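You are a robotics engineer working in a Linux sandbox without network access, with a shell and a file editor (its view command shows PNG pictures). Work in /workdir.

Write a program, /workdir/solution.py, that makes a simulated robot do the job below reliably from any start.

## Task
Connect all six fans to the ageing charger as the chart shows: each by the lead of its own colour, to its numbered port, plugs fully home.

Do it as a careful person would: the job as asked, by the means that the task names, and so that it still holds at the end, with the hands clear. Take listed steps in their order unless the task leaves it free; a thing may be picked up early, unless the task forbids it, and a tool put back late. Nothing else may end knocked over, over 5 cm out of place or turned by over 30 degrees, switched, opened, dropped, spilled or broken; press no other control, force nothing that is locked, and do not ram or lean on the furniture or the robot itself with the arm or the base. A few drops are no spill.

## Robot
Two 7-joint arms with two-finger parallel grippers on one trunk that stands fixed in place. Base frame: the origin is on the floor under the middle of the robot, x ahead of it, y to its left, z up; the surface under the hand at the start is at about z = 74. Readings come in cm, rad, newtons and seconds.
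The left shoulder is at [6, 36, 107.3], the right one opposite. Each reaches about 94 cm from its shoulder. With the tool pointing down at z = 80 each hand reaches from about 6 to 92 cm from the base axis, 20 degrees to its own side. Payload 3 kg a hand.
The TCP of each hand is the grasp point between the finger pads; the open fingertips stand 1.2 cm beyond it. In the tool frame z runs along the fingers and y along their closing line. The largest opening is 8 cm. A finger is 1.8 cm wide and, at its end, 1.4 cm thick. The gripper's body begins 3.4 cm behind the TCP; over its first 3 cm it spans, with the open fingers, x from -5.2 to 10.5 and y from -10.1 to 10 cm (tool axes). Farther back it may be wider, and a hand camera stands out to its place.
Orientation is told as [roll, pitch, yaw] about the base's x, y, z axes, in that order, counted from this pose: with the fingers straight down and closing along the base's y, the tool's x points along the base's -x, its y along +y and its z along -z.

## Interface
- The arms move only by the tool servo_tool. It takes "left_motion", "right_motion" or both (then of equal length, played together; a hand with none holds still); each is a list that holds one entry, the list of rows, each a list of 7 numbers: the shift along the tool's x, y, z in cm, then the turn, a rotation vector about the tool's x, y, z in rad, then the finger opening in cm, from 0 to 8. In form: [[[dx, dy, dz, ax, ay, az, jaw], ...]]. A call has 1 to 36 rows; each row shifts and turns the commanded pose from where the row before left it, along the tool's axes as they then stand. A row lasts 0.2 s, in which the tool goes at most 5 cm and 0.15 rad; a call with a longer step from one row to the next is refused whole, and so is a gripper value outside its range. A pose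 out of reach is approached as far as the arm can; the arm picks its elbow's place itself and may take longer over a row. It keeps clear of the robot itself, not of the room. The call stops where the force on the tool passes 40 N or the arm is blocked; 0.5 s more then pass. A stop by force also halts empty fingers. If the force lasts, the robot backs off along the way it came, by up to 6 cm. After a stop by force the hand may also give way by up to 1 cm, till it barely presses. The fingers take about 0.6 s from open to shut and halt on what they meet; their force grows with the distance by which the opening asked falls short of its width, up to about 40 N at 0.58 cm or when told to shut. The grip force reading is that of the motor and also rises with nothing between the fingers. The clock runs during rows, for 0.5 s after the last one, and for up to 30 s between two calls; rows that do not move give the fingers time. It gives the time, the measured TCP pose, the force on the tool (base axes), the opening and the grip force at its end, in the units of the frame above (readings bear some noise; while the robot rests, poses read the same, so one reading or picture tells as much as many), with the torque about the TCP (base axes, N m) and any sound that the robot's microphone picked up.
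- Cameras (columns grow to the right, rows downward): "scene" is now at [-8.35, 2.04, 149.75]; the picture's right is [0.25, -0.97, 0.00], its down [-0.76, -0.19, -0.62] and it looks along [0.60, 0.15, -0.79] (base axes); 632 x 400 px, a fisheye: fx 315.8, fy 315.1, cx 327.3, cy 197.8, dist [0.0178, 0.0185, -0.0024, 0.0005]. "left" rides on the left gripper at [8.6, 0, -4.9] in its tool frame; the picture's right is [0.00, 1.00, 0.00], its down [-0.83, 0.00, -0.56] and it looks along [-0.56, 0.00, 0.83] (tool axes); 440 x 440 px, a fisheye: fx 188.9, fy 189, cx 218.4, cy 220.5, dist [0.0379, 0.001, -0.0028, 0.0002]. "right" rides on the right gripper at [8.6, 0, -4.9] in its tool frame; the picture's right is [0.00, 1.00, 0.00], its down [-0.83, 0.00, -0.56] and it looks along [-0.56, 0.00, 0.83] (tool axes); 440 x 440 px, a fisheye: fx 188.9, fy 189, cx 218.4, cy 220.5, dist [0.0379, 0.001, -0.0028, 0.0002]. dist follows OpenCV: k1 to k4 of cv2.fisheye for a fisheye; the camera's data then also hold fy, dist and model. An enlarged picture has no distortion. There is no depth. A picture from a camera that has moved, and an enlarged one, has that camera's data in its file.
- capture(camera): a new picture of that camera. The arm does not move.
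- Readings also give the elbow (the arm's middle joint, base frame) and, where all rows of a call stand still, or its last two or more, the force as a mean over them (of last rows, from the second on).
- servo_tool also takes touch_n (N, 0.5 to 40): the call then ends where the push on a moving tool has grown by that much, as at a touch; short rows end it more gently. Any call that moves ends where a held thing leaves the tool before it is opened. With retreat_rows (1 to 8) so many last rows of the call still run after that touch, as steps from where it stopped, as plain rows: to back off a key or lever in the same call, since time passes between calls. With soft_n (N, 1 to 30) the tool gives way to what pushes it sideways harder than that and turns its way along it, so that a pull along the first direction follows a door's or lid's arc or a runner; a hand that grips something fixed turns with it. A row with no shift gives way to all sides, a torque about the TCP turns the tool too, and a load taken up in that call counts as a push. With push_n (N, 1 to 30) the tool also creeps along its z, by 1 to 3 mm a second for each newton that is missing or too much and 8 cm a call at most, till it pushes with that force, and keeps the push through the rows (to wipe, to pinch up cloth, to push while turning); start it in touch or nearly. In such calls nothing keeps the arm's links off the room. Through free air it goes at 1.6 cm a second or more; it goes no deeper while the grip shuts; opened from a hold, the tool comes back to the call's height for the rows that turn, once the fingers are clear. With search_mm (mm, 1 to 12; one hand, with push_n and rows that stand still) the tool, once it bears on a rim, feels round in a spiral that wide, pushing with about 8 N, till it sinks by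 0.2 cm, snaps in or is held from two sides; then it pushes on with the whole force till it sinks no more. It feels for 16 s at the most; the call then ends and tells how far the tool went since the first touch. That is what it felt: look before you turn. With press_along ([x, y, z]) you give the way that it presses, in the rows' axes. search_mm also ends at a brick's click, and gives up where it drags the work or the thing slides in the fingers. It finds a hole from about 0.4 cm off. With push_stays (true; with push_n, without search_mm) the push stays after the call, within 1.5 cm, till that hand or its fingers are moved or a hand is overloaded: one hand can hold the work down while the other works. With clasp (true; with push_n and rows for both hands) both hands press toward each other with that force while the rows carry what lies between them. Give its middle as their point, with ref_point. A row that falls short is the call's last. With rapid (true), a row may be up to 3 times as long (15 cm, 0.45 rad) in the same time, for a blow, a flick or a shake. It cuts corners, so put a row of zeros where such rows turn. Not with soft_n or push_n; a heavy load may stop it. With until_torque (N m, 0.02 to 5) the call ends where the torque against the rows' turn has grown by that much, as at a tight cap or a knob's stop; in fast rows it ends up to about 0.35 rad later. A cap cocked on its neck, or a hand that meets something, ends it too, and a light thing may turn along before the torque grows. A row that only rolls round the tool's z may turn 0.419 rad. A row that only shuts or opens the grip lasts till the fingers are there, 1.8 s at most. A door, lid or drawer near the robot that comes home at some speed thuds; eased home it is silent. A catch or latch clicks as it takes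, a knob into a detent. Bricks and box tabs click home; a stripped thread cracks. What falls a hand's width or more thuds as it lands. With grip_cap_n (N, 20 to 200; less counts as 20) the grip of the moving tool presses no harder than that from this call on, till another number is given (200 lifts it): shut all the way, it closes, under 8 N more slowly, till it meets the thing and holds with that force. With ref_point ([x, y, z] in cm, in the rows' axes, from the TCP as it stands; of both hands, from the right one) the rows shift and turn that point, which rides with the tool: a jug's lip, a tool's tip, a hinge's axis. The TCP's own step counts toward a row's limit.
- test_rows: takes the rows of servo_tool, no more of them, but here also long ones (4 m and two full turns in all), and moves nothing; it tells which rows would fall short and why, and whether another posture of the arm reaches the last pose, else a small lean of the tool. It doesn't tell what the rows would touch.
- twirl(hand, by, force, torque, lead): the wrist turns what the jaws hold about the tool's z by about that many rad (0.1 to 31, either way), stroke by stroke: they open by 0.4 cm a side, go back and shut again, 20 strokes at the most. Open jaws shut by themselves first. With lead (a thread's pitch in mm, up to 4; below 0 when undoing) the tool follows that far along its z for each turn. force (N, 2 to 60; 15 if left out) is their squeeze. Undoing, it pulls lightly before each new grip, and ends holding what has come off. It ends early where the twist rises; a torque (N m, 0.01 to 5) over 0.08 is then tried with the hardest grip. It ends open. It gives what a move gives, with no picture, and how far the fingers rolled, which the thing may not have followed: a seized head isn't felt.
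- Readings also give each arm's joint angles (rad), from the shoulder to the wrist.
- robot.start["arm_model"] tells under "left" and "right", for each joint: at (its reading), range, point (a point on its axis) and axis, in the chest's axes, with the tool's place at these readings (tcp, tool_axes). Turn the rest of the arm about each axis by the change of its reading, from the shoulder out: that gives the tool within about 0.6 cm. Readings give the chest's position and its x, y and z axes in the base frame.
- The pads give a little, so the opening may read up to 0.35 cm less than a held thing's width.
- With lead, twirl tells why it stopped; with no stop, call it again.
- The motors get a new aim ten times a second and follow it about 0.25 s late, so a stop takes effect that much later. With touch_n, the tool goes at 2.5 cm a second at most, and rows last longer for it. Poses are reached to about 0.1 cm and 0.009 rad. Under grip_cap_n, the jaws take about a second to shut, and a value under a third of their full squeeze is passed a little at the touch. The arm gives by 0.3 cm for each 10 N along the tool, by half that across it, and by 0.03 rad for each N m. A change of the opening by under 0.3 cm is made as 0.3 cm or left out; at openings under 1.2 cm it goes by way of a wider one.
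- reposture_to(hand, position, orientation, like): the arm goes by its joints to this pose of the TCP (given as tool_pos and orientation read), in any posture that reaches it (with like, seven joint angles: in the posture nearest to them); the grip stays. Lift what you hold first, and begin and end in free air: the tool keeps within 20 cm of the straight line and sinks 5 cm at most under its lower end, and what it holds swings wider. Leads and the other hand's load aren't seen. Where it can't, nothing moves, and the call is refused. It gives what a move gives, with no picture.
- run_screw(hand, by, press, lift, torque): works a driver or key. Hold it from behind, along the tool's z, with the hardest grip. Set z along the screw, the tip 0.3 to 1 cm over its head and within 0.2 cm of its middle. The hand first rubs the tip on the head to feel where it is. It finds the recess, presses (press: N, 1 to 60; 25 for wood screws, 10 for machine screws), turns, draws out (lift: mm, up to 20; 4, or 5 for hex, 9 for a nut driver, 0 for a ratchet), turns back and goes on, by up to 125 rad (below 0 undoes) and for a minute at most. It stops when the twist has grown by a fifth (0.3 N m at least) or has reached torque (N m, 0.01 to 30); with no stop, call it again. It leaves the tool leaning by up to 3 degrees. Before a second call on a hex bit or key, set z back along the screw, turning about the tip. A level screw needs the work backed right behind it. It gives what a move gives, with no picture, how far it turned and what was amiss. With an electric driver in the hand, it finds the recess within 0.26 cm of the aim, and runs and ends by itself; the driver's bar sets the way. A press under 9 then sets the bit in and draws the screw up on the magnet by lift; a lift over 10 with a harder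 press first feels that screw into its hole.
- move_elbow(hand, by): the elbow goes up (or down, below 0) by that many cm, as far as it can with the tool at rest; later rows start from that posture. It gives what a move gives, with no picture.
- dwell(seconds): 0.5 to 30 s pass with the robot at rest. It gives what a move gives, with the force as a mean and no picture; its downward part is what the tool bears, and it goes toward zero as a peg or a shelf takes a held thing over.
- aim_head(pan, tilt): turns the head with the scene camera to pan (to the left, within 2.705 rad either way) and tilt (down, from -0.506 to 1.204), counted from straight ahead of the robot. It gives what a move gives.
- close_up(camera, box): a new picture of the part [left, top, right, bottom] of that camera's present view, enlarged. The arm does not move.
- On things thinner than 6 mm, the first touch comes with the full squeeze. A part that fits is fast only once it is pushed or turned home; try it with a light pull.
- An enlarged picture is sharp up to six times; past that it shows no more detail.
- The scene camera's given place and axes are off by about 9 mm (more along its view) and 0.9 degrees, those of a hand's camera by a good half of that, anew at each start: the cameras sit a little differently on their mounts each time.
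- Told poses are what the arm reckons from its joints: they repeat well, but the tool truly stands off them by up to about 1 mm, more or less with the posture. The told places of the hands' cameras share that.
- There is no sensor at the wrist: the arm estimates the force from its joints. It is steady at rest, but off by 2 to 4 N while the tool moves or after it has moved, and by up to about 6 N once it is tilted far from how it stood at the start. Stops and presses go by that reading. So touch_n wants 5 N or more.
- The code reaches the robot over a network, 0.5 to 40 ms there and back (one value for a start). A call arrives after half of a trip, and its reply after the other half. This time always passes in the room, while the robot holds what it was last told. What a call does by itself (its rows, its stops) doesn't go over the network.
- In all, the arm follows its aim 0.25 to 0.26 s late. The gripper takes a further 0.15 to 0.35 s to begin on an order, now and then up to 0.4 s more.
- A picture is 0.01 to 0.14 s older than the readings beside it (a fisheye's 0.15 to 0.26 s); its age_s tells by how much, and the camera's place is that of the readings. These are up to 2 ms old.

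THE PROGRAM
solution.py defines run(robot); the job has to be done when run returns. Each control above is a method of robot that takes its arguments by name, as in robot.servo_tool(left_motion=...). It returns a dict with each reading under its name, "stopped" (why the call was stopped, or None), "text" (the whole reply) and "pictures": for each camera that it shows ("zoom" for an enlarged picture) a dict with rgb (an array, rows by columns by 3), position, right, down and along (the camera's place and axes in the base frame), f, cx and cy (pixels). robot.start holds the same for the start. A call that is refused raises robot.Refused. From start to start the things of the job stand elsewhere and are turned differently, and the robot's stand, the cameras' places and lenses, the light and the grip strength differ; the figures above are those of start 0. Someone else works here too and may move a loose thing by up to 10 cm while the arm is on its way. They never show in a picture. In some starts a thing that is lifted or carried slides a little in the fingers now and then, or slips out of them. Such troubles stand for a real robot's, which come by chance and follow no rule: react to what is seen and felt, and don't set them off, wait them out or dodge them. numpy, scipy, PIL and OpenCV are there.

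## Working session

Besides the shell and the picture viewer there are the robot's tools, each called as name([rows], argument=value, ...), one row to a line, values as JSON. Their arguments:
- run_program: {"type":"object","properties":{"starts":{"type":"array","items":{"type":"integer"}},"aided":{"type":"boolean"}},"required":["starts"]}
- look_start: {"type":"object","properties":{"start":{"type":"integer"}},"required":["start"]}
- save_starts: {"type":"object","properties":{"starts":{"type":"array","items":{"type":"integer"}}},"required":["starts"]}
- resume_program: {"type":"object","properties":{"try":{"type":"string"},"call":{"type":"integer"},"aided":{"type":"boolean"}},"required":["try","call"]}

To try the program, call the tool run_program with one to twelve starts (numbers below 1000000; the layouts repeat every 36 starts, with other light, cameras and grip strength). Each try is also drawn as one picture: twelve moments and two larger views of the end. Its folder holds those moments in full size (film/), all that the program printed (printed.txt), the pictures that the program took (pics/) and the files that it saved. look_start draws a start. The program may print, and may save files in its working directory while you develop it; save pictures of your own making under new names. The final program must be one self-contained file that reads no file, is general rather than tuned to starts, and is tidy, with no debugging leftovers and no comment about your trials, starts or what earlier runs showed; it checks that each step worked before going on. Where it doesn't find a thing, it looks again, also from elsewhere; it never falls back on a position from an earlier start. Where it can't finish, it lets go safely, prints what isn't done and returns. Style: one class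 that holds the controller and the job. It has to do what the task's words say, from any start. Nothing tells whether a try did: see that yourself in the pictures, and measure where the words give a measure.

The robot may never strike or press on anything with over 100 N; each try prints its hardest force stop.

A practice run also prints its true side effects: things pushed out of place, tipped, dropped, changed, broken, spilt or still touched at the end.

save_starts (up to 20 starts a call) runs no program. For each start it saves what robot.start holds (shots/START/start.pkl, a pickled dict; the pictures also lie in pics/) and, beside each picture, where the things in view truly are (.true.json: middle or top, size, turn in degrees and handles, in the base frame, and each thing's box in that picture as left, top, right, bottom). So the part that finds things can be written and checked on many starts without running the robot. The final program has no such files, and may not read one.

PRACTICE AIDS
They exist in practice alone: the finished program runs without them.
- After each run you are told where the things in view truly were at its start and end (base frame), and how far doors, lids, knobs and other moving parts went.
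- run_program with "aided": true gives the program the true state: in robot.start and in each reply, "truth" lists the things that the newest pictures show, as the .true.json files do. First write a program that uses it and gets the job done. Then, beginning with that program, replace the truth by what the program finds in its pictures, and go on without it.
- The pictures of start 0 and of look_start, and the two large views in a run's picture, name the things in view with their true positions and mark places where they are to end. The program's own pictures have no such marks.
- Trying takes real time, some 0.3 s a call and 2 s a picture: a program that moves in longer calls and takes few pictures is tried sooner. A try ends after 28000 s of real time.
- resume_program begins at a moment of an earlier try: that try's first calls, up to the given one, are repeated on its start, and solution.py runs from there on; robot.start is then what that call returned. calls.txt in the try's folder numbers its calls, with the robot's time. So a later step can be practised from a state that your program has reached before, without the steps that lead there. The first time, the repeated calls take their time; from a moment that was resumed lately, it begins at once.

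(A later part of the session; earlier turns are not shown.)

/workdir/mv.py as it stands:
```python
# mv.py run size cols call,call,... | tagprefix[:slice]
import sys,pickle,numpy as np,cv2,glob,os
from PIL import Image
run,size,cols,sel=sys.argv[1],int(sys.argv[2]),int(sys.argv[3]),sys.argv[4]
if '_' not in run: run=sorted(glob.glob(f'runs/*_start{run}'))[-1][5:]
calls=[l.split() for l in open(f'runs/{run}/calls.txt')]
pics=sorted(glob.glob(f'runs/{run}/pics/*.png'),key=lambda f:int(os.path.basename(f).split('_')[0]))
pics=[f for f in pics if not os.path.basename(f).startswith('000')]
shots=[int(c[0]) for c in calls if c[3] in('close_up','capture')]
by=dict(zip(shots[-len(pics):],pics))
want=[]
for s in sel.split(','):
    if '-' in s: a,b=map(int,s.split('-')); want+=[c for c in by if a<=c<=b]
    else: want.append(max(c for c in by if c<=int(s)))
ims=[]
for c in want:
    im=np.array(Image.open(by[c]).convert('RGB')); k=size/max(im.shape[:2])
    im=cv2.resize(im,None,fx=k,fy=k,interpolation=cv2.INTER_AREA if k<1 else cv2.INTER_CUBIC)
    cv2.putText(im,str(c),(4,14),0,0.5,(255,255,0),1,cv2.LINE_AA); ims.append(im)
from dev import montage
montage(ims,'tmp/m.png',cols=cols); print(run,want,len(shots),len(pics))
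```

run_program(starts=[2085,2112,2125,2177,2228,2237,2278,2327,2352,2385,2431,2481])

```text
start 2085: the program ran to its end; ended at 1019 s after 770 calls; force stops 0; side effects: none; picture: runs/081_start2085/film.png
truly, at the start (base frame, cm): blue charge lead middle [48.3, 28.9, 74.4]; blue wide plug middle [62.3, 28.2, 74.4], turned -84.0 degrees; blue narrow plug middle [61.7, 32.1, 74.4], turned -84.0 degrees; yellow charge lead middle [44.5, 26.2, 74.2]; yellow wide plug middle [55.2, 17.3, 74.4], turned -123.0 degrees; yellow narrow plug middle [57.3, 20.7, 74.4], turned -123.0 degrees; green charge lead middle [50.5, 16.3, 74.4]; green wide plug middle [62.9, 10.4, 74.4], turned -107.0 degrees; green narrow plug middle [64.0, 14.3, 74.4], turned -107.0 degrees; purple charge lead middle [50.6, 9.3, 74.2]; purple wide plug middle [63.7, 4.6, 74.4], turned -118.0 degrees; purple narrow plug middle [61.8, 1.1, 74.4], turned -118.0 degrees; white charge lead middle [42.3, -10.8, 74.2]; white wide plug middle [56.2, -9.6, 74.4], turned -94.0 degrees; white narrow plug middle [55.9, -13.6, 74.4], turned -94.0 degrees; pink charge lead middle [50.3, -26.3, 74.2]
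truly, at the end (base frame, cm): blue charge lead middle [56.3, 19.4, 76.8]; blue wide plug middle [66.8, 6.5, 78.0], turned 90.0 degrees; blue narrow plug middle [66.9, 30.6, 79.0], turned -90.0 degrees; yellow charge lead middle [54.6, 13.1, 75.9]; yellow wide plug middle [66.7, 0.5, 78.0], turned -92.0 degrees; yellow narrow plug middle [66.9, 23.5, 79.0], turned -90.0 degrees; green charge lead middle [53.5, 13.4, 75.9]; green wide plug middle [66.8, 9.5, 78.0], turned -90.0 degrees; green narrow plug middle [66.9, 16.5, 79.0], turned -90.0 degrees; purple charge lead middle [54.4, -7.7, 75.8]; purple wide plug middle [66.7, -5.6, 78.0], turned -87.0 degrees; purple narrow plug middle [66.9, -12.5, 79.0], turned -90.0 degrees; white charge lead middle [54.6, -8.4, 76.0]; white wide plug middle [66.8, 3.5, 78.0], turned -90.0 degrees; white narrow plug middle [66.9, -19.5, 79.0], turned -90.0 degrees; pink charge lead middle [54.9, -15.5, 75.9]
All six fans are connected as the chart shows.

start 2112: the program ran to its end; ended at 639 s after 499 calls; force stops 0; side effects: none; picture: runs/081_start2112/film.png
truly, at the start (base frame, cm): blue charge lead middle [40.9, 14.0, 74.2]; blue wide plug middle [53.4, 20.0, 74.4], turned -56.0 degrees; blue narrow plug middle [51.2, 23.3, 74.4], turned -56.0 degrees; yellow charge lead middle [38.1, 16.8, 74.3]; yellow wide plug middle [48.9, 8.0, 74.4], turned -120.0 degrees; yellow narrow plug middle [50.8, 11.5, 74.4], turned -121.0 degrees; green charge lead middle [43.9, -4.7, 74.3]; green wide plug middle [57.0, -2.6, 74.4], turned -77.0 degrees; green narrow plug middle [56.9, 1.4, 74.4], turned -73.0 degrees; purple charge lead middle [40.9, -11.0, 74.2]; purple wide plug middle [54.7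, -9.2, 74.4], turned -89.0 degrees; purple narrow plug middle [54.7, -13.2, 74.4], turned -91.0 degrees; white charge lead middle [39.3, -21.0, 74.2]; white wide plug middle [53.2, -19.6, 74.4], turned -92.0 degrees; white narrow plug middle [53.0, -23.6, 74.4], turned -92.0 degrees; pink charge lead middle [39.2, -31.2, 74.2]
truly, at the end (base frame, cm): blue charge lead middle [49.6, 13.7, 76.0]; blue wide plug middle [61.7, 1.5, 78.0], turned -91.0 degrees; blue narrow plug middle [61.9, 25.5, 79.0], turned -90.0 degrees; yellow charge lead middle [49.6, 6.9, 75.9]; yellow wide plug middle [61.7, -4.6, 78.0], turned -87.0 degrees; yellow narrow plug middle [61.9, 18.4, 79.0], turned -90.0 degrees; green charge lead middle [52.8, 1.7, 76.2]; green wide plug middle [61.7, 4.6, 78.0], turned -94.0 degrees; green narrow plug middle [61.9, 11.5, 79.0], turned -90.0 degrees; purple charge lead middle [48.8, -12.1, 75.8]; purple wide plug middle [61.7, -10.5, 78.0], turned -90.0 degrees; purple narrow plug middle [61.9, -17.5, 79.0], turned -90.0 degrees; white charge lead middle [49.6, -13.1, 76.1]; white wide plug middle [61.7, -1.5, 78.0], turned -90.0 degrees; white narrow plug middle [61.9, -24.5, 79.0], turned -90.0 degrees; pink charge lead middle [49.7, -19.9, 76.2]
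All six fans are connected as the chart shows.

start 2125: the program ran to its end; ended at 590 s after 466 calls; force stops 0; side effects: none; picture: runs/081_start2125/film.png
truly, at the start (base frame, cm): blue charge lead middle [45.4, 10.7, 74.2]; blue wide plug middle [58.8, 14.0, 74.4], turned -67.0 degrees; blue narrow plug middle [57.5, 17.8, 74.4], turned -67.0 degrees; yellow charge lead middle [43.9, 3.1, 74.2]; yellow wide plug middle [58.0, 2.6, 74.4], turned -86.0 degrees; yellow narrow plug middle [57.1, 6.6, 74.4], turned -85.0 degrees; green charge lead middle [47.1, -7.1, 74.2]; green wide plug middle [60.9, -5.3, 74.4], turned -74.0 degrees; green narrow plug middle [59.7, -1.5, 74.4], turned -74.0 degrees; purple charge lead middle [48.5, -11.5, 74.3]; purple wide plug middle [62.0, -14.1, 74.4], turned -114.0 degrees; purple narrow plug middle [60.4, -17.7, 74.4], turned -114.0 degrees; white charge lead middle [38.6, -14.1, 74.2]; white wide plug middle [52.5, -13.7, 74.4], turned -97.0 degrees; white narrow plug middle [52.0, -17.6, 74.4], turned -97.0 degrees; pink charge lead middle [43.8, -31.9, 74.2]
truly, at the end (base frame, cm): blue charge lead middle [54.6, 8.7, 76.2]; blue wide plug middle [66.8, -3.5, 78.0], turned -90.0 degrees; blue narrow plug middle [66.9, 20.5, 79.0], turned -90.0 degrees; yellow charge lead middle [54.6, 1.9, 76.0]; yellow wide plug middle [66.7, -9.5, 78.0], turned -90.0 degrees; yellow narrow plug middle [66.9, 13.5, 79.0], turned -90.0 degrees; green charge lead middle [53.5, 2.7, 75.7]; green wide plug middle [66.7, -0.5, 78.0], turned -89.0 degrees; green narrow plug middle [66.9, 6.5, 79.0], turned -90.0 degrees; purple charge lead middle [53.7, -20.0, 75.8]; purple wide plug middle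 [66.7, -15.6, 78.0], turned -88.0 degrees; purple narrow plug middle [66.9, -22.5, 79.0], turned -90.0 degrees; white charge lead middle [54.8, -18.8, 76.2]; white wide plug middle [66.8, -6.5, 78.0], turned -90.0 degrees; white narrow plug middle [66.9, -29.5, 79.0], turned -90.0 degrees; pink charge lead middle [54.7, -24.8, 76.2]
All six fans are connected as the chart shows.

start 2177: the program ran to its end; ended at 559 s after 441 calls; force stops 0; side effects: none; picture: runs/081_start2177/film.png
truly, at the start (base frame, cm): blue charge lead middle [37.3, 18.9, 74.1]; blue wide plug middle [50.7, 22.6, 74.4], turned -66.0 degrees; blue narrow plug middle [49.1, 26.3, 74.4], turned -66.0 degrees; yellow charge lead middle [46.6, 16.9, 74.2]; yellow wide plug middle [60.3, 19.8, 74.4], turned -70.0 degrees; yellow narrow plug middle [58.9, 23.5, 74.4], turned -70.0 degrees; green charge lead middle [48.9, 7.4, 74.2]; green wide plug middle [62.0, 2.6, 74.4], turned -102.0 degrees; green narrow plug middle [62.8, 6.6, 74.4], turned -102.0 degrees; purple charge lead middle [48.8, -7.0, 74.2]; purple wide plug middle [61.9, -2.1, 74.4], turned -78.0 degrees; purple narrow plug middle [62.7, -6.0, 74.4], turned -80.0 degrees; white charge lead middle [49.1, -5.9, 74.3]; white wide plug middle [61.1, -12.8, 74.4], turned -125.0 degrees; white narrow plug middle [58.8, -16.0, 74.4], turned -125.0 degrees; pink charge lead middle [45.0, -19.5, 74.2]
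truly, at the end (base frame, cm): blue charge lead middle [54.6, 17.3, 76.2]; blue wide plug middle [66.7, 6.6, 78.0], turned -94.0 degrees; blue narrow plug middle [66.9, 30.5, 79.0], turned -90.0 degrees; yellow charge lead middle [54.7, 13.3, 76.2]; yellow wide plug middle [66.8, 0.5, 78.0], turned -90.0 degrees; yellow narrow plug middle [66.9, 23.5, 79.0], turned -90.0 degrees; green charge lead middle [53.5, 14.1, 75.8]; green wide plug middle [66.7, 9.6, 78.0], turned -94.0 degrees; green narrow plug middle [66.9, 16.5, 79.0], turned -90.0 degrees; purple charge lead middle [53.9, -9.1, 75.8]; purple wide plug middle [66.7, -5.6, 78.0], turned -86.0 degrees; purple narrow plug middle [66.9, -12.5, 79.0], turned -90.0 degrees; white charge lead middle [55.9, -10.7, 76.4]; white wide plug middle [66.7, 3.6, 78.0], turned -93.0 degrees; white narrow plug middle [66.9, -19.5, 79.0], turned -90.0 degrees; pink charge lead middle [54.7, -14.7, 76.2]
All six fans are connected as the chart shows.

start 2228: the program ran to its end; ended at 1159 s after 859 calls; force stops 0; side effects: none; picture: runs/081_start2228/film.png
truly, at the start (base frame, cm): blue charge lead middle [52.0, 31.4, 74.2]; blue wide plug middle [65.8, 29.4, 74.4], turned -90.0 degrees; blue narrow plug middle [65.8, 33.4, 74.4], turned -90.0 degrees; yellow charge lead middle [50.9, 10.4, 74.2]; yellow wide plug middle [64.1, 14.8, 74.4], turned -63.0 degrees; yellow narrow plug middle [62.3, 18.4, 74.4], turned -63.0 degrees; green charge lead middle [49.7, -2.2, 74.3]; green wide plug middle [62.5, 3.0, 74.4], turned -64.0 degrees; green narrow plug middle [60.6, 6.4, 74.4], turned -59.0 degrees; purple charge lead middle [50.2, -6.1, 74.4]; purple wide plug middle [64.2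, -3.7, 74.4], turned -90.0 degrees; purple narrow plug middle [63.7, -7.7, 74.4], turned -86.0 degrees; white charge lead middle [49.8, -11.8, 74.3]; white wide plug middle [63.7, -12.0, 74.4], turned -100.0 degrees; white narrow plug middle [63.1, -16.0, 74.4], turned -100.0 degrees; pink charge lead middle [47.3, -26.4, 74.2]
truly, at the end (base frame, cm): blue charge lead middle [59.6, 18.8, 76.0]; blue wide plug middle [71.7, 6.5, 77.9], turned -90.0 degrees; blue narrow plug middle [71.9, 30.5, 79.0], turned -90.0 degrees; yellow charge lead middle [59.6, 12.0, 76.0]; yellow wide plug middle [71.7, 0.5, 78.0], turned -92.0 degrees; yellow narrow plug middle [71.9, 23.4, 79.0], turned -90.0 degrees; green charge lead middle [65.9, 3.9, 75.9]; green wide plug middle [71.7, 9.5, 78.0], turned -90.0 degrees; green narrow plug middle [71.9, 16.4, 79.0], turned -89.0 degrees; purple charge lead middle [60.7, -3.8, 75.8]; purple wide plug middle [71.8, -5.5, 78.0], turned -90.0 degrees; purple narrow plug middle [71.9, -12.5, 79.0], turned -91.0 degrees; white charge lead middle [61.5, -6.9, 75.8]; white wide plug middle [71.7, 3.5, 78.0], turned -89.0 degrees; white narrow plug middle [71.9, -19.5, 79.0], turned -90.0 degrees; pink charge lead middle [59.9, -14.3, 75.8]
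All six fans are connected as the chart shows.

start 2237: the program ran to its end; ended at 595 s after 473 calls; force stops 0; side effects: none; picture: runs/081_start2237/film.png
truly, at the start (base frame, cm): blue charge lead middle [37.8, 14.4, 74.2]; blue wide plug middle [51.6, 12.6, 74.4], turned -89.0 degrees; blue narrow plug middle [51.5, 16.6, 74.4], turned -89.0 degrees; yellow charge lead middle [40.9, -1.6, 74.2]; yellow wide plug middle [54.8, -0.5, 74.4], turned -77.0 degrees; yellow narrow plug middle [53.9, 3.4, 74.4], turned -77.0 degrees; green charge lead middle [40.3, -10.5, 74.4]; green wide plug middle [54.0, -10.5, 74.4], turned -90.0 degrees; green narrow plug middle [53.7, -6.6, 74.4], turned -85.0 degrees; purple charge lead middle [43.2, -13.0, 74.3]; purple wide plug middle [57.3, -14.5, 74.4], turned -98.0 degrees; purple narrow plug middle [55.9, -18.0, 74.4], turned -106.0 degrees; white charge lead middle [43.5, -16.2, 74.5]; white wide plug middle [56.7, -22.8, 74.4], turned -124.0 degrees; white narrow plug middle [52.8, -25.0, 74.4], turned -116.0 degrees; pink charge lead middle [38.3, -41.7, 74.2]
truly, at the end (base frame, cm): blue charge lead middle [49.6, 3.7, 76.2]; blue wide plug middle [61.8, -8.5, 78.0], turned -90.0 degrees; blue narrow plug middle [61.9, 15.4, 79.0], turned -90.0 degrees; yellow charge lead middle [49.6, -2.7, 76.0]; yellow wide plug middle [61.7, -14.5, 78.0], turned -90.0 degrees; yellow narrow plug middle [61.9, 8.5, 79.0], turned -90.0 degrees; green charge lead middle [48.4, -1.8, 75.9]; green wide plug middle [61.8, -5.5, 78.0], turned -90.0 degrees; green narrow plug middle [61.9, 1.5, 79.0], turned -90.0 degrees; purple charge lead middle [48.6, -23.3, 75.6]; purple wide plug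 middle [61.7, -20.5, 78.0], turned -90.0 degrees; purple narrow plug middle [61.9, -27.5, 79.0], turned -90.0 degrees; white charge lead middle [49.5, -22.9, 76.0]; white wide plug middle [61.7, -11.5, 78.0], turned -92.0 degrees; white narrow plug middle [61.9, -34.5, 79.0], turned -90.0 degrees; pink charge lead middle [49.7, -29.8, 76.2]
All six fans are connected as the chart shows.

start 2278: the program ran to its end; ended at 865 s after 667 calls; force stops 0; side effects: none; picture: runs/081_start2278/film.png
truly, at the start (base frame, cm): blue charge lead middle [45.5, 21.7, 74.2]; blue wide plug middle [57.1, 13.9, 74.4], turned -116.0 degrees; blue narrow plug middle [58.8, 17.5, 74.4], turned -116.0 degrees; yellow charge lead middle [43.0, 8.3, 74.2]; yellow wide plug middle [56.7, 5.7, 74.4], turned -92.0 degrees; yellow narrow plug middle [56.8, 9.7, 74.4], turned -92.0 degrees; green charge lead middle [44.1, -1.9, 74.3]; green wide plug middle [58.2, -2.3, 74.4], turned -86.0 degrees; green narrow plug middle [57.3, 1.4, 74.4], turned -74.0 degrees; purple charge lead middle [45.0, -8.1, 74.2]; purple wide plug middle [58.2, -9.9, 74.4], turned -93.0 degrees; purple narrow plug middle [57.9, -13.7, 74.4], turned -101.0 degrees; white charge lead middle [44.2, -27.1, 74.2]; white wide plug middle [55.1, -18.4, 74.4], turned -60.0 degrees; white narrow plug middle [57.1, -21.8, 74.4], turned -60.0 degrees; pink charge lead middle [45.5, -41.6, 74.2]
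truly, at the end (base frame, cm): blue charge lead middle [49.6, 8.8, 76.2]; blue wide plug middle [61.8, -3.5, 78.0], turned -90.0 degrees; blue narrow plug middle [61.9, 20.5, 79.0], turned -90.0 degrees; yellow charge lead middle [49.6, 1.8, 75.8]; yellow wide plug middle [61.7, -9.5, 77.9], turned -90.0 degrees; yellow narrow plug middle [61.9, 13.4, 79.0], turned -90.0 degrees; green charge lead middle [49.9, -1.4, 75.8]; green wide plug middle [61.7, -0.5, 78.0], turned -91.0 degrees; green narrow plug middle [61.9, 6.5, 79.0], turned -90.0 degrees; purple charge lead middle [50.4, -13.9, 75.6]; purple wide plug middle [61.7, -15.5, 78.0], turned -88.0 degrees; purple narrow plug middle [61.9, -22.5, 79.0], turned -90.0 degrees; white charge lead middle [49.8, -17.6, 75.9]; white wide plug middle [61.7, -6.5, 77.9], turned -90.0 degrees; white narrow plug middle [61.9, -29.4, 79.0], turned -90.0 degrees; pink charge lead middle [52.8, -24.8, 76.7]
All six fans are connected as the chart shows.

start 2327: the program ran to its end; ended at 752 s after 588 calls; force stops 0; side effects: none; picture: runs/081_start2327/film.png
truly, at the start (base frame, cm): blue charge lead middle [51.0, 36.6, 74.2]; blue wide plug middle [61.2, 27.0, 74.4], turned -125.0 degrees; blue narrow plug middle [63.5, 30.3, 74.4], turned -125.0 degrees; yellow charge lead middle [45.2, 18.9, 74.2]; yellow wide plug middle [56.8, 11.4, 74.4], turned -111.0 degrees; yellow narrow plug middle [58.7, 15.2, 74.4], turned -115.0 degrees; green charge lead middle [55.0, 21.5, 74.2]; green wide plug middle [66.5, 13.6, 74.4], turned -116.0 degrees; green narrow plug middle [68.2, 17.2, 74.4], turned -116.0 degrees; purple charge lead middle [54.7, 11.4, 74.2]; purple wide plug middle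 [67.2, 7.4, 74.4], turned -124.0 degrees; purple narrow plug middle [66.6, 3.1, 74.4], turned -117.0 degrees; white charge lead middle [54.0, -6.7, 74.2]; white wide plug middle [66.9, -12.0, 74.4], turned -121.0 degrees; white narrow plug middle [64.8, -15.4, 74.4], turned -121.0 degrees; pink charge lead middle [50.3, -22.6, 74.2]
truly, at the end (base frame, cm): blue charge lead middle [59.6, 18.8, 76.1]; blue wide plug middle [71.7, 6.5, 78.0], turned -91.0 degrees; blue narrow plug middle [71.9, 30.4, 79.0], turned -90.0 degrees; yellow charge lead middle [60.5, 10.0, 75.6]; yellow wide plug middle [71.7, 0.5, 78.0], turned -91.0 degrees; yellow narrow plug middle [71.9, 23.4, 78.9], turned -89.0 degrees; green charge lead middle [58.8, 13.8, 75.0]; green wide plug middle [71.7, 9.5, 78.0], turned -92.0 degrees; green narrow plug middle [70.2, 23.2, 74.6], turned -52.0 degrees; purple charge lead middle [59.8, -4.6, 76.0]; purple wide plug middle [71.7, -5.5, 78.0], turned -90.0 degrees; purple narrow plug middle [71.9, -12.5, 79.0], turned -90.0 degrees; white charge lead middle [59.7, -8.3, 75.8]; white wide plug middle [71.7, 3.5, 78.0], turned -90.0 degrees; white narrow plug middle [71.9, -19.5, 79.0], turned -90.0 degrees; pink charge lead middle [59.8, -14.7, 76.1]
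Not done: the green lead is not fully home in its fan.

start 2352: the program ran to its end; ended at 1001 s after 759 calls; force stops 0; side effects: none; picture: runs/081_start2352/film.png
truly, at the start (base frame, cm): blue charge lead middle [42.9, 23.6, 74.3]; blue wide plug middle [56.9, 25.1, 74.4], turned -75.0 degrees; blue narrow plug middle [55.4, 29.1, 74.4], turned -81.0 degrees; yellow charge lead middle [44.1, 23.3, 74.2]; yellow wide plug middle [54.8, 14.1, 74.4], turned -121.0 degrees; yellow narrow plug middle [56.7, 17.7, 74.4], turned -122.0 degrees; green charge lead middle [46.1, 4.9, 74.2]; green wide plug middle [60.0, 4.5, 74.4], turned -83.0 degrees; green narrow plug middle [59.5, 8.5, 74.4], turned -83.0 degrees; purple charge lead middle [49.8, -7.7, 74.2]; purple wide plug middle [63.2, -4.2, 74.4], turned -84.0 degrees; purple narrow plug middle [63.6, -8.2, 74.4], turned -84.0 degrees; white charge lead middle [48.0, -22.5, 74.3]; white wide plug middle [59.4, -14.5, 74.4], turned -68.0 degrees; white narrow plug middle [61.0, -17.8, 74.4], turned -69.0 degrees; pink charge lead middle [46.6, -20.9, 74.3]
truly, at the end (base frame, cm): blue charge lead middle [54.7, 18.6, 76.1]; blue wide plug middle [66.8, 6.5, 78.0], turned -90.0 degrees; blue narrow plug middle [66.9, 30.5, 79.0], turned -90.0 degrees; yellow charge lead middle [54.6, 11.7, 75.9]; yellow wide plug middle [66.7, 0.4, 77.9], turned -87.0 degrees; yellow narrow plug middle [66.9, 23.4, 79.0], turned -90.0 degrees; green charge lead middle [54.0, 10.1, 75.7]; green wide plug middle [66.7, 9.6, 78.0], turned -93.0 degrees; green narrow plug middle [66.9, 16.5, 79.0], turned -90.0 degrees; purple charge lead middle [53.5, -9.8, 75.6]; purple wide plug middle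 [66.7, -5.6, 78.0], turned -86.0 degrees; purple narrow plug middle [66.9, -12.5, 79.0], turned -90.0 degrees; white charge lead middle [54.9, -7.5, 76.0]; white wide plug middle [66.8, 3.5, 78.0], turned -90.0 degrees; white narrow plug middle [66.9, -19.5, 79.0], turned -89.0 degrees; pink charge lead middle [58.1, -13.5, 77.2]
All six fans are connected as the chart shows.

start 2385: the program ran to its end; ended at 591 s after 470 calls; force stops 0; side effects: none; picture: runs/081_start2385/film.png
truly, at the start (base frame, cm): blue charge lead middle [54.5, 33.5, 74.2]; blue wide plug middle [68.4, 32.5, 74.4], turned -86.0 degrees; blue narrow plug middle [68.1, 36.5, 74.4], turned -86.0 degrees; yellow charge lead middle [54.6, 22.9, 74.2]; yellow wide plug middle [68.5, 21.3, 74.4], turned -88.0 degrees; yellow narrow plug middle [68.3, 25.3, 74.4], turned -88.0 degrees; green charge lead middle [50.5, 16.5, 74.2]; green wide plug middle [63.5, 11.6, 74.4], turned -102.0 degrees; green narrow plug middle [64.3, 15.5, 74.4], turned -102.0 degrees; purple charge lead middle [51.1, 5.0, 74.2]; purple wide plug middle [65.0, 3.4, 74.4], turned -105.0 degrees; purple narrow plug middle [63.9, -0.4, 74.4], turned -105.0 degrees; white charge lead middle [50.0, -7.8, 74.2]; white wide plug middle [63.9, -7.1, 74.4], turned -96.0 degrees; white narrow plug middle [63.5, -11.1, 74.4], turned -96.0 degrees; pink charge lead middle [49.2, -16.9, 74.2]
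truly, at the end (base frame, cm): blue charge lead middle [59.6, 23.8, 76.1]; blue wide plug middle [71.8, 11.5, 78.0], turned -90.0 degrees; blue narrow plug middle [71.9, 35.5, 79.0], turned -90.0 degrees; yellow charge lead middle [59.6, 16.9, 75.9]; yellow wide plug middle [71.7, 5.4, 77.9], turned -87.0 degrees; yellow narrow plug middle [71.9, 28.5, 79.0], turned -90.0 degrees; green charge lead middle [58.9, 20.7, 75.8]; green wide plug middle [71.8, 14.5, 78.0], turned -90.0 degrees; green narrow plug middle [71.9, 21.5, 79.0], turned -90.0 degrees; purple charge lead middle [58.4, -4.4, 75.9]; purple wide plug middle [71.7, -0.6, 78.0], turned -87.0 degrees; purple narrow plug middle [71.9, -7.5, 79.0], turned -90.0 degrees; white charge lead middle [59.8, -4.8, 76.1]; white wide plug middle [71.7, 8.5, 77.9], turned -90.0 degrees; white narrow plug middle [71.9, -14.6, 79.0], turned -90.0 degrees; pink charge lead middle [59.6, -8.6, 76.2]
All six fans are connected as the chart shows.

start 2431: the program ran to its end; ended at 1251 s after 901 calls; force stops 0; side effects: none; picture: runs/081_start2431/film.png
truly, at the start (base frame, cm): blue charge lead middle [45.2, 13.5, 74.2]; blue wide plug middle [58.3, 8.8, 74.4], turned -101.0 degrees; blue narrow plug middle [59.1, 12.8, 74.4], turned -101.0 degrees; yellow charge lead middle [53.4, 13.4, 74.3]; yellow wide plug middle [67.0, 14.2, 74.4], turned -79.0 degrees; yellow narrow plug middle [66.2, 18.2, 74.4], turned -79.0 degrees; green charge lead middle [57.5, -0.3, 74.3]; green wide plug middle [69.7, 6.3, 74.4], turned -54.0 degrees; green narrow plug middle [67.3, 9.5, 74.4], turned -54.0 degrees; purple charge lead middle [52.4, -3.1, 74.3]; purple wide plug middle [66.2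, -5.0, 74.4], turned -106.0 degrees; purple narrow plug middle [65.1, -9.0, 74.4], turned -105.0 degrees; white charge lead middle [48.2, -15.9, 74.3]; white wide plug middle [62.1, -13.0, 74.4], turned -88.0 degrees; white narrow plug middle [61.8, -16.9, 74.4], turned -90.0 degrees; pink charge lead middle [47.8, -19.5, 74.3]
truly, at the end (base frame, cm): blue charge lead middle [59.8, 12.8, 76.1]; blue wide plug middle [71.7, 1.4, 78.0], turned -88.0 degrees; blue narrow plug middle [71.9, 25.4, 79.0], turned -90.0 degrees; yellow charge lead middle [59.5, 8.5, 76.1]; yellow wide plug middle [71.7, -4.4, 78.0], turned -93.0 degrees; yellow narrow plug middle [71.9, 18.5, 79.0], turned -90.0 degrees; green charge lead middle [59.8, 5.6, 76.4]; green wide plug middle [71.7, 4.5, 78.0], turned -90.0 degrees; green narrow plug middle [71.9, 11.4, 79.0], turned -90.0 degrees; purple charge lead middle [58.8, -12.1, 75.6]; purple wide plug middle [71.7, -10.6, 78.0], turned -87.0 degrees; purple narrow plug middle [71.9, -17.5, 79.0], turned -90.0 degrees; white charge lead middle [59.6, -12.8, 76.0]; white wide plug middle [71.7, -1.4, 78.0], turned -93.0 degrees; white narrow plug middle [71.9, -24.5, 79.0], turned -91.0 degrees; pink charge lead middle [60.0, -20.1, 76.0]
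All six fans are connected as the chart shows.

start 2481: the program ran to its end; ended at 1093 s after 830 calls; force stops 0; side effects: none; picture: runs/081_start2481/film.png
truly, at the start (base frame, cm): blue charge lead middle [48.3, 28.9, 74.4]; blue wide plug middle [62.3, 28.2, 74.4], turned -84.0 degrees; blue narrow plug middle [61.7, 32.1, 74.4], turned -84.0 degrees; yellow charge lead middle [44.5, 26.3, 74.2]; yellow wide plug middle [55.2, 17.3, 74.4], turned -123.0 degrees; yellow narrow plug middle [57.3, 20.7, 74.4], turned -123.0 degrees; green charge lead middle [50.5, 16.3, 74.4]; green wide plug middle [62.9, 10.5, 74.4], turned -107.0 degrees; green narrow plug middle [64.0, 14.3, 74.4], turned -107.0 degrees; purple charge lead middle [50.6, 9.3, 74.2]; purple wide plug middle [63.7, 4.6, 74.4], turned -118.0 degrees; purple narrow plug middle [61.8, 1.1, 74.4], turned -118.0 degrees; white charge lead middle [42.3, -10.7, 74.2]; white wide plug middle [56.2, -9.6, 74.4], turned -94.0 degrees; white narrow plug middle [55.9, -13.6, 74.4], turned -94.0 degrees; pink charge lead middle [50.3, -26.3, 74.2]
truly, at the end (base frame, cm): blue charge lead middle [54.7, 18.2, 76.1]; blue wide plug middle [66.8, 6.5, 78.0], turned -90.0 degrees; blue narrow plug middle [66.9, 30.4, 79.0], turned -90.0 degrees; yellow charge lead middle [55.1, 14.6, 76.0]; yellow wide plug middle [66.7, 0.5, 78.0], turned -90.0 degrees; yellow narrow plug middle [66.9, 23.5, 79.0], turned -90.0 degrees; green charge lead middle [53.8, 12.7, 75.6]; green wide plug middle [66.7, 9.5, 78.0], turned -90.0 degrees; green narrow plug middle [66.6, 16.5, 79.0], turned -90.0 degrees; purple charge lead middle [54.8, -6.8, 75.9]; purple wide plug middle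 [66.7, -5.6, 78.0], turned -87.0 degrees; purple narrow plug middle [66.9, -12.5, 79.0], turned -90.0 degrees; white charge lead middle [54.6, -8.0, 76.0]; white wide plug middle [66.7, 3.5, 78.0], turned -92.0 degrees; white narrow plug middle [66.9, -19.5, 79.0], turned -90.0 degrees; pink charge lead middle [54.8, -15.3, 76.0]
All six fans are connected as the chart shows.
```

```bash
cd /workdir && cp final.py solution.py; python3 brief.py 081_start2327 081_start2481 | cut -c1-300; grep "seat ('green', 'narrow')" runs/081_start2481/notes.txt; tail -45 runs/081_start2481/notes.txt | cut -c1-150
```

```text
## 081_start2327
#33 pink N [#35 home in True [ -9.45 -29.1 0.5 ]] R s1.00 @-9.4 -29.1 0.4 rpy 0.0 0.0 -0.2 | g 0.0 -0.8 0.1 w1.11 | h s1.00 0.71 -0.87 rpy -0.00 -0.02 -0.00 | p 0.15 0.15 17N ok
#60 white N [#62 home in True [ -8.05 -17.4 0.5 ]] R s1.00 @-8.1 -17.4 0.4 rpy -0.0 0.0 -0.5 | g 0.0 -0.8 0.1 w1.08 | h s0.47 0.71 -0.93 rpy 0.00 -0.02 0.00 | p 0.14 0.14 15N ok
#87 white W [#89 home in True [ -6.15 -13.9 0.5 ]] R s1.00 @-6.1 -13.9 0.4 rpy 0.0 0.0 -0.6 | g 0.3 -1.1 0.1 skew0.1 w1.51 | h s0.96 1.20 -0.87 rpy 0.01 -0.01 -0.00 | p 0.06 0.06 16N ok
#115 purple N [#117 home in True [-6.95 1.45 0.5 ]] R s0.85 @-6.3 1.1 0.4 rpy 0.1 0.0 -0.5 | g 0.4 -1.6 0.1 entry -1.0 1.0 w1.11 unhook-3.4 | h s1.00 1.56 -0.91 rpy -0.00 -0.03 -0.01 | p 0.21 0.21 15N ok
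#147 blue N [#150 home in True [-9.515 28.325 0.5 ]] L s1.00 @-9.5 28.3 0.4 rpy 0.1 0.0 -0.6 | g 0.0 -0.8 0.1 w1.11 | h s1.00 0.79 -0.91 rpy 0.00 -0.01 0.00 | p 0.16 0.16 14N ok
#175 yellow N [#177 home in True [-14.332 13.18 0.5 ]] L s1.00 @-14.2 13.2 0.4 rpy 0.0 -0.0 -0.4 | g 1.1 -0.8 0.4 w1.08 | h s1.00 0.73 -1.20 rpy 0.00 -0.00 0.00 | p 0.17 0.17 14N ok
#202 yellow W [#204 home in True [-16.232 9.18 0.5 ]] L s1.00 @-16.3 9.2 0.5 rpy 0.0 0.0 -0.3 | g 2.8 -0.5 0.5 INDIRECT anchor -29 23 18 w1.49 | lay -15.3 5.1 -0.9
#223 yellow W [#225 home in True [-15. 4.75 0.5 ]] L s0.99 @-15.0 4.7 0.5 rpy -0.0 0.1 -0.9 | g 0.5 -1.8 0.3 w1.49 | h s1.00 1.77 -1.00 rpy 0.00 0.00 0.01 | p 0.02 0.02 19N ok
#252 green N [#254 home in True [-4.68 15.169 0.5 ]] L s1.00 @-4.6 15.2 0.4 rpy 0.0 0.0 -0.5 | g 2.2 -1.6 0.1 skew0.3 w1.08 | lay -6.0 15.9 -0.2
#271 green N [#273 home in True [-4.303 15.552 0.5 ]] L s1.00 @-4.3 15.5 0.4 rpy 0.1 -0.0 -0.3 | g 3.3 -3.0 0.1 INDIRECT anchor -12 18 8 w0.16 | lay -9.9 23.2 0.5
#293 pink W [#296 home in True [ -8.85 -25. 0.5 ]] R s1.00 @-8.7 -25.1 0.4 rpy 0.0 0.0 -0.2 | g 0.0 -1.8 0.1 w1.51 | h s1.00 1.77 -0.87 rpy -0.00 -0.01 -0.01 | p 0.03 0.03 18N ok
#323 purple W [#325 home in True [-5.75 5.65 0.5 ]] R s0.94 @-5.6 5.5 0.4 rpy -0.0 0.0 -0.7 | g 0.9 -1.8 0.1 skew0.1 w1.54 | h s1.00 1.75 -0.87 rpy 0.00 -0.02 -0.16 | p 0.02 0.01 17N ok
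#352 green W [#355 home in True [-6.503 11.652 0.5 ]] L s1.00 @-6.4 11.6 0.5 rpy 0.1 0.0 -0.5 | g 0.6 -1.1 0.1 skew0.3 w1.54 | h s1.00 1.25 -0.82 rpy 0.02 -0.05 -0.00 | p 0.02 0.02 17N ok
#381 green N [#383 home in True [-6.4 22.45 0.5 ]] L s0.88 @-6.3 22.7 0.8 rpy -0.1 0.3 1.0 | g 2.9 -0.5 0.7 INDIRECT skew-0.6 anchor -12 14 10 entry 0.0 0.5
#407 green N [#409 home in True [-4.505 22.952 0.5 ]] L s0.86 @-4.4 23.1 0.5 rpy 0.0 0.1 0.9 | g 4.1 -3.0 0.2 INDIRECT skew-0.6 anchor -12 14 12 entry -0.0 1.0
#432 blue W [#434 home in True [-11.915 25.025 0.5 ]] L s1.00 @-11.8 25.0 0.4 rpy -0.0 0.0 -0.5 | g 0.0 -1.8 0.1 w1.51 | h s1.00 1.83 -0.93 rpy 0.01 -0.01 0.01 | p -0.25 -0.13 26N FAIL [press bluw 0.10 snap]
#472 green N [#476 home in True [-2.868 21.155 0.5 ]] L s0.82 @-2.7 21.3 0.6 rpy 0.1 0.2 0.7 | g  INDIRECT
#482 green N [#484 home in True [-2.685 21.287 0.5 ]] L s0.82 @-2.7 21.3 0.6 rpy 0.1 0.1 0.7 | g  INDIRECT
#490 green N [#492 home in True [-2.677 21.304 0.5 ]] L s0.83 @-2.7 21.3 0.6 rpy 0.1 0.1 0.7 | g  INDIRECT
#498 green N [#500 home in True [-2.667 21.312 0.5 ]] L s0.83 @-2.7 21.3 0.6 rpy 0.0 0.1 0.7 | g  INDIRECT
#506 green N [#508 home in True [-2.877 21.199 0.5 ]] L s0.82 @-2.7 21.3 0.6 rpy 0.1 0.2 0.7 | g  INDIRECT
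#514 green N [#516 home in True [-2.778 21.204 0.5 ]] L s0.82 @-2.7 21.3 0.6 rpy 0.0 0.1 0.7 | g  INDIRECT
#522 green N [#524 home in True [-2.865 21.194 0.5 ]] L s0.82 @-2.7 21.3 0.6 rpy 0.0 0.1 0.7 | g  INDIRECT
#530 green N [#532 home in True [-2.875 21.19 0.5 ]] L s0.82 @-2.7 21.3 0.6 rpy 0.0 0.2 0.7 | g  INDIRECT
#538 green N [#540 home in True [-2.871 21.203 0.5 ]] L s0.82 @-2.7 21.3 0.5 rpy 0.1 0.1 0.7 | g  INDIRECT
#546 green N [#548 home in True [-2.772 21.215 0.5 ]] L s0.82 @-2.7 21.3 0.5 rpy 0.0 0.1 0.7 | g  INDIRECT
#554 green N [#556 home in True [-2.773 21.227 0.5 ]] L s0.83 @-2.7 21.3 0.6 rpy 0.1 0.1 0.7 | g  INDIRECT
#562 green N [#564 home in True [-2.695 21.315 0.5 ]] L s0.83 @-2.7 21.3 0.6 rpy 0.1 0.2 0.7 | g  INDIRECT
#588 end
## 081_start2481
#33 pink N [#35 home in True [ -3.75 -29.7 0.5 ]] R s1.00 @-3.7 -29.7 0.3 rpy -0.0 -0.0 0.0 | g 3.3 -3.0 0.1 INDIRECT anchor -22 -31 18
#51 pink N [#53 home in True [ -3.816 -29.616 0.5 ]] R s1.00 @-3.7 -29.6 0.4 rpy -0.0 -0.0 0.0 | g 4.1 -5.0 0.1 INDIRECT anchor -22 -31 18 entry 0.5 -0.5 w0.20 | lay -12.3 -23.4 0.5
#77 pink N [#79 home in True [ -7. -20.5 0.5]] R s1.00 @-6.9 -20.5 0.4 rpy 0.0 0.1 0.6 | g 0.0 -0.8 0.2 w1.09 | h s0.95 0.91 -0.87 rpy 0.00 -0.04 -0.00 | p 0.37 0.37 12N ok
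#104 white N [#106 home in True [-11.95 -15.6 0.5 ]] R s0.91 @-12.0 -15.6 0.3 rpy 0.1 0.0 -0.1 | g 0.0 -0.8 0.1 w1.09 | h s1.00 0.80 -0.89 rpy 0.00 -0.02 -0.00 | p 0.23 0.23 14N ok
#131 purple W [#133 home in True [-4.3 2.7 0.5]] R s0.94 @-4.4 2.7 0.4 rpy 0.1 0.0 -0.5 | g 1.3 -1.8 0.1 skew0.1 w1.52 | h s1.00 1.93 -0.87 rpy -0.00 -0.02 -0.14 | p 0.06 0.06 14N ok
#159 white W [#161 home in True [-11.85 -11.5 0.5 ]] R s0.89 @-11.8 -11.5 0.4 rpy -0.0 0.0 -0.1 | g 0.0 -1.1 0.1 w1.49 | h s0.96 1.16 -0.88 rpy -0.00 -0.01 -0.00 | p 0.08 0.08 17N ok
#187 purple N [#189 home in True [-4.9 -2.1 0.5]] R s1.00 @-4.9 -2.2 0.4 rpy 0.0 -0.0 0.3 | g 0.5 -1.2 0.1 skew-0.1 w1.09 | h s1.00 1.19 -0.88 rpy 0.00 -0.05 0.03 | p 0.14 0.14 14N ok
#214 pink W [#216 home in True [ -4. -25.7 0.5]] R s0.92 @-4.0 -25.7 0.4 rpy 0.0 0.0 0.0 | g 0.0 -1.8 0.1 entry 0.0 0.0 w1.49 | h s1.00 1.89 -0.91 rpy 0.00 -0.01 -0.01 | p 0.10 0.10 13N ok
#249 blue N [#252 home in True [-6.277 30.132 0.5 ]] L s1.00 @-6.2 30.2 0.3 rpy 0.0 -0.0 0.1 | g 0.0 -0.8 0.1 w1.06 | h s1.00 0.80 -1.03 rpy 0.00 -0.01 0.00 | p 0.23 0.23 12N ok
#277 yellow N [#279 home in True [-10.637 18.636 0.5 ]] L s1.00 @-10.7 18.7 0.4 rpy -0.0 -0.0 -0.6 | g 0.0 -0.8 0.1 w1.06 | h s0.88 0.71 -0.92 rpy -0.00 -0.02 0.00 | p 0.16 0.16 16N ok
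#304 yellow W [#306 home in True [-12.937 15.336 0.5 ]] L s0.89 @-12.8 15.3 0.4 rpy -0.0 0.0 -0.6 | g 2.9 0.9 0.4 INDIRECT anchor -18 18 6 w1.49 | lay -8.1 19.3 0.1
#325 green N [#327 home in True [-3.792 12.38 0.5 ]] L s1.00 @-3.8 12.4 0.3 rpy 0.0 0.0 -0.4 | g 3.7 -3.0 0.1 INDIRECT skew0.2 anchor -14 18 10 w0.13 | lay -12.9 8.7 -1.1
#347 green N [#349 home in True [-11.5 5.65 0.5 ]] L s0.99 @-11.5 5.6 0.4 rpy -0.0 0.1 -1.1 | g 0.0 -0.8 0.2 w1.09 | h s1.00 0.80 -0.79 rpy -0.00 -0.03 -0.00 | p 0.18 0.18 13N ok
#374 green W [#376 home in True [-5.2 8.45 0.5 ]] L s1.00 @-5.1 8.5 0.4 rpy 0.0 0.0 -0.3 | g 0.3 -1.1 0.1 skew0.1 down 0.01 -0.13 0.04 w1.52 | h s0.96 1.22 -0.97 rpy 0.00 -0.01 -0.00 | p 0.19 0.19 13N ok
#402 yellow W [#404 home in True [-6.5 17.95 0.5 ]] [#406 home in True [-6.5 17.95 0.5 ]] L s0.89 @-6.4 17.9 0.6 rpy -0.1 0.2 -0.1 | g 0.1 -1.8 0.6 entry 0.5 0.5 w1.45 [#424 stop row 1 ( left hand): the held thing left the tool; the comma]
#435 yellow W [#438 home in True [-5.739 15.282 0.5 ]] L s0.80 @-5.7 15.1 0.7 rpy -0.0 0.3 -0.5 | g 2.9 -0.5 0.6 INDIRECT skew0.6 anchor -22 26 18 entry 0.5 2.0 [#458 stop row 5 ( touch 7] down 0.06 0.03 0.34
#463 yellow W [#465 home in True [-5.423 13.963 0.5 ]] L s0.97 @-5.4 13.9 0.5 rpy 0.0 0.1 -0.1 | g 4.3 -1.8 0.3 entry -0.0 0.0 w1.49 unhook-2.2 | h s1.00 1.87 -0.97 rpy -0.00 0.01 -0.00 | p 0.08 0.08 15N ok
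#498 blue W [#500 home in True [-3. 26.9 0.5]] L s0.98 @-2.9 26.9 0.7 rpy -0.0 0.2 0.3 | g 3.5 -3.0 0.6 INDIRECT skew-0.2 anchor -20 17 18 entry 0.0 -1.0 down 0.14 -0.00 0.02 w0.13 unhook-1.9 | lay -13.4 31.4 1.2 [PADS 0.22 0.00]
#544 blue W [#547 home in True [-11.5 34.7 0.5]] L s1.00 @-11.5 34.8 0.4 rpy -0.0 0.0 1.4 | g 0.9 -1.8 0.1 skew0.1 w1.52 | h s1.00 1.88 -0.92 rpy 0.00 -0.01 -0.17 | p -0.47 -0.39 28N FAIL [press bluw 0.08 snap] [press gren 0.06] [press blun 0.01] [press pinw 0.14] 
     #648 seat green n s1.00 -0.29 0.04 0.01 0.00 -0.02 [press gren 0.11] 
     #682 seat green n s1.00 -0.29 -0.01 -0.06 -0.00 -0.01 [press gren 0.11] 
     #716 seat green n s1.00 -0.29 0.04 -0.05 0.01 -0.02 [press gren 0.09] 
     #749 seat green n s1.00 -0.28 -0.00 -0.06 0.00 -0.02 [press gren 0.11] 
     #783 seat green n s1.00 -0.29 0.04 -0.03 0.01 -0.02 [press gren 0.10] 
     #816 seat green n s1.00 -0.29 -0.03 -0.04 0.01 -0.02
#830 end
672 #531 seat ('green', 'narrow') 1.0 [-0.051 -0.099 -0.026] [ 0.001 -0.045  0.085]
750 #588 seat ('green', 'narrow') 1.0 [-0.046 -0.142 -0.087] [-0.02  -0.034  0.084]
836 #648 seat ('green', 'narrow') 1.0 [-0.286  0.037  0.008] [-0.005  0.004 -0.019]
883 #682 seat ('green', 'narrow') 1.0 [-0.291 -0.01  -0.059] [-0.016 -0.003 -0.012]
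931 #716 seat ('green', 'narrow') 1.0 [-0.286  0.04  -0.049] [-0.005  0.01  -0.02 ]
977 #749 seat ('green', 'narrow') 1.0 [-0.281 -0.001 -0.058] [-0.012  0.004 -0.019]
1024 #783 seat ('green', 'narrow') 1.0 [-0.287  0.037 -0.033] [ 0.008  0.011 -0.023]
1071 #816 seat ('green', 'narrow') 1.0 [-0.288 -0.028 -0.043] [ 0.004  0.014 -0.017]
996 #762 seat ('pink', 'narrow') 1.0 [ 0.015 -0.05   0.019] [ 0.003 -0.035  0.019]
1007 #767 pressing ('green', 'narrow')
1009 #768 step -0.25 [-0.117  0.023  0.02 ] -0.003 [-0.1 -0.1  0.6] False
1010 #769 step 0.0 [0.023 0.003 0.02 ] -0.001 [-1.9 -0.1  0.6] False
1011 #770 step 0.25 [ 0.043 -0.017 -0.08 ] 0.002 [-7.2  0.2  1.9] False
1012 #771 step 0.5 [ 0.053 -0.037 -0.13 ] 0.006 [-12.2   0.6   2.6] False
1013 #772 step 0.75 [ 0.083 -0.077 -0.1  ] 0.012 [-20.2   0.8   2.9] False
1015 #773 step 1.0 [ 0.103 -0.077 -0.1  ] 0.016 [-25.6   0.4   3.3] False
1016 #774 step 1.25 [ 0.113 -0.057 -0.05 ] 0.019 [-30.8  -1.    3.8] False
1016 #774 push [np.float64(0.05265935659861516), np.float64(30.79946130208302)] [ 0.113 -0.057 -0.05 ] [-30.8  -1.    3.8] None
1020 #779 pads [0. 0.]
1024 #783 seat ('green', 'narrow') 1.0 [-0.287  0.037 -0.033] [ 0.008  0.011 -0.023]
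1024 #783 seat ('blue', 'narrow') 1.0 [ 0.089 -0.019 -0.04 ] [ 0.083 -0.042  0.001]
1024 #783 seat ('yellow', 'narrow') 1.0 [ 0.036  0.024 -0.035] [-0.018 -0.009 -0.007]
1029 #787 seat ('white', 'wide') 1.0 [ 0.024  0.01  -0.042] [ 0.007 -0.007 -0.03 ]
1029 #787 seat ('green', 'wide') 1.0 [ 0.046 -0.014 -0.033] [-0.001 -0.003 -0.005]
1029 #787 seat ('blue', 'wide') 1.0 [ 0.061  0.008 -0.075] [ 0.009  0.013 -0.001]
1039 #792 seat ('yellow', 'wide') 1.0 [ 0.037 -0.01   0.036] [-0.039 -0.007 -0.01 ]
1039 #792 seat ('pink', 'wide') 1.0 [ 0.059  0.035 -0.076] [-0.018  0.018  0.004]
1039 #792 seat ('purple', 'wide') 1.0 [-0.002  0.01   0.042] [ 0.077 -0.017  0.066]
1044 #796 seat ('purple', 'narrow') 1.0 [ 0.061 -0.066  0.019] [ 0.038 -0.022 -0.013]
1044 #796 seat ('white', 'narrow') 1.0 [ 0.067 -0.022 -0.028] [-0.009 -0.002  0.005]
1044 #796 seat ('pink', 'narrow') 1.0 [ 0.026 -0.054  0.017] [ 0.016 -0.026  0.012]
1055 #801 pressing ('green', 'narrow')
1057 #802 step -0.25 [-0.197 -0.047  0.02 ] -0.002 [-1.  -1.2  1.2] False
1058 #803 step 0.0 [ 0.003  0.043 -0.08 ] -0.002 [-3.  -1.6  2.3] False
1059 #804 step 0.25 [ 0.013  0.023 -0.05 ] 0.003 [-8.3 -0.9  2.3] False
1060 #805 step 0.5 [ 0.043 -0.007 -0.08 ] 0.009 [-16.5   0.3   3.1] False
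1061 #806 step 0.75 [ 0.083 -0.057 -0.11 ] 0.012 [-22.2   0.7   3.7] False
1062 #807 step 1.0 [ 0.103 -0.077 -0.08 ] 0.016 [-27.4   0.4   3.8] False
1062 #807 push [np.float64(0.042643328979406155), np.float64(27.40020980957033)] [ 0.103 -0.077 -0.08 ] [-27.4   0.4   3.8] None
1067 #812 pads [0. 0.]
1071 #816 seat ('green', 'narrow') 1.0 [-0.288 -0.028 -0.043] [ 0.004  0.014 -0.017]
1071 #816 seat ('blue', 'narrow') 0.988 [ 0.095 -0.011 -0.06 ] [ 0.083 -0.049 -0.006]
1071 #816 seat ('yellow', 'narrow') 1.0 [ 0.038  0.03  -0.058] [-0.007 -0.008 -0.006]
1076 #820 seat ('white', 'wide') 1.0 [ 0.019  0.006 -0.031] [ 0.008 -0.008 -0.03 ]
1076 #820 seat ('green', 'wide') 1.0 [ 0.041 -0.028 -0.003] [-0.06  -0.016 -0.009]
1076 #820 seat ('blue', 'wide') 1.0 [ 0.061 -0.    -0.066] [ 0.005  0.011 -0.002]
1085 #825 seat ('yellow', 'wide') 1.0 [ 0.064  0.01  -0.005] [-0.032 -0.006 -0.011]
1085 #825 seat ('pink', 'wide') 0.989 [ 0.082  0.048 -0.091] [-0.015  0.011  0.004]
1085 #825 seat ('purple', 'wide') 1.0 [0.022 0.014 0.016] [ 0.07  -0.021  0.066]
1090 #829 seat ('purple', 'narrow') 1.0 [ 0.064 -0.087  0.077] [ 0.051 -0.036 -0.019]
1090 #829 seat ('white', 'narrow') 1.0 [ 0.078 -0.02  -0.021] [-0.032 -0.001  0.003]
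1090 #829 seat ('pink', 'narrow') 1.0 [ 0.049 -0.053  0.004] [ 0.013 -0.021  0.01 ]
1093 #830 ===== ('end',) 138.4 139.72
```

```bash
cd /workdir && python3 mv.py 081_start2327 420 3 383,409,476,478,480,482 && cp tmp/m.png tmp/m1.png && python3 mv.py 081_start2481 420 3 529,531,586,588,646,648; awk '/#588 seat/,/#648 seat/' runs/081_start2481/notes.txt | grep -v " seat " | cut -c1-150; cp tmp/m.png tmp/m2.png
```

```text
081_start2327 [383, 409, 476, 478, 480, 482] 168 168
081_start2481 [529, 531, 586, 588, 646, 648] 207 207
780 #606 pressing ('green', 'narrow')
782 #607 step -0.25 [-0.247  0.023 -0.07 ] -0.003 [-0.4  0.2  0.4] False
783 #608 step 0.0 [-0.047 -0.037 -0.03 ] -0.002 [-3.2 -0.2  1.1] False
785 #609 step 0.25 [ 0.023 -0.057 -0.1  ] 0.002 [-7.3  0.1  1.3] False
786 #610 step 0.5 [ 0.063 -0.047  0.01 ] 0.005 [-13.5  -1.2   2.3] False
786 #610 push [np.float64(0.06266469818676101), np.float64(13.49935691115856)] [ 0.063 -0.047  0.01 ] [-13.5  -1.2   2.3] None
790 #615 pads [0. 0.]
796 #619 pressing ('blue', 'narrow')
798 #620 step -0.25 [-0.255  0.013 -0.03 ] -0.004 [0.5 0.7 1.4] False
799 #621 step 0.0 [-0.015  0.003  0.01 ] -0.004 [-1.1  1.4  1. ] False
800 #622 step 0.25 [ 0.005  0.003 -0.07 ] 0.002 [-7.6  1.6  1.6] False
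801 #623 step 0.5 [ 0.015  0.003 -0.12 ] 0.006 [-12.4   1.6   2. ] False
801 #623 push [np.float64(0.015157767074443333), np.float64(12.400853112520398)] [ 0.015  0.003 -0.12 ] [-12.4   1.6   2. ] None
805 #628 pads [0. 0.]
816 #633 pressing ('pink', 'wide')
818 #634 step -0.25 [-0.281  0.032 -0.01 ] 0.002 [0.3 0.4 0.4] False
819 #635 step 0.0 [-0.041  0.022 -0.01 ] 0.002 [ 0.5  0.1 -0.4] False
820 #636 step 0.25 [-0.001  0.062 -0.05 ] 0.003 [-4.7 -1.2  0. ] False
821 #637 step 0.5 [0.129 0.043 0.01 ] 0.007 [-10.2  -1.2   0.1] False
822 #638 step 0.75 [ 0.139  0.053 -0.03 ] 0.011 [-15.5  -1.6   1.7] False
822 #638 push [np.float64(0.13870719471789436), np.float64(15.497812618675715)] [ 0.139  0.053 -0.03 ] [-15.5  -1.6   1.7] None
826 #643 pads [0. 0.]
```

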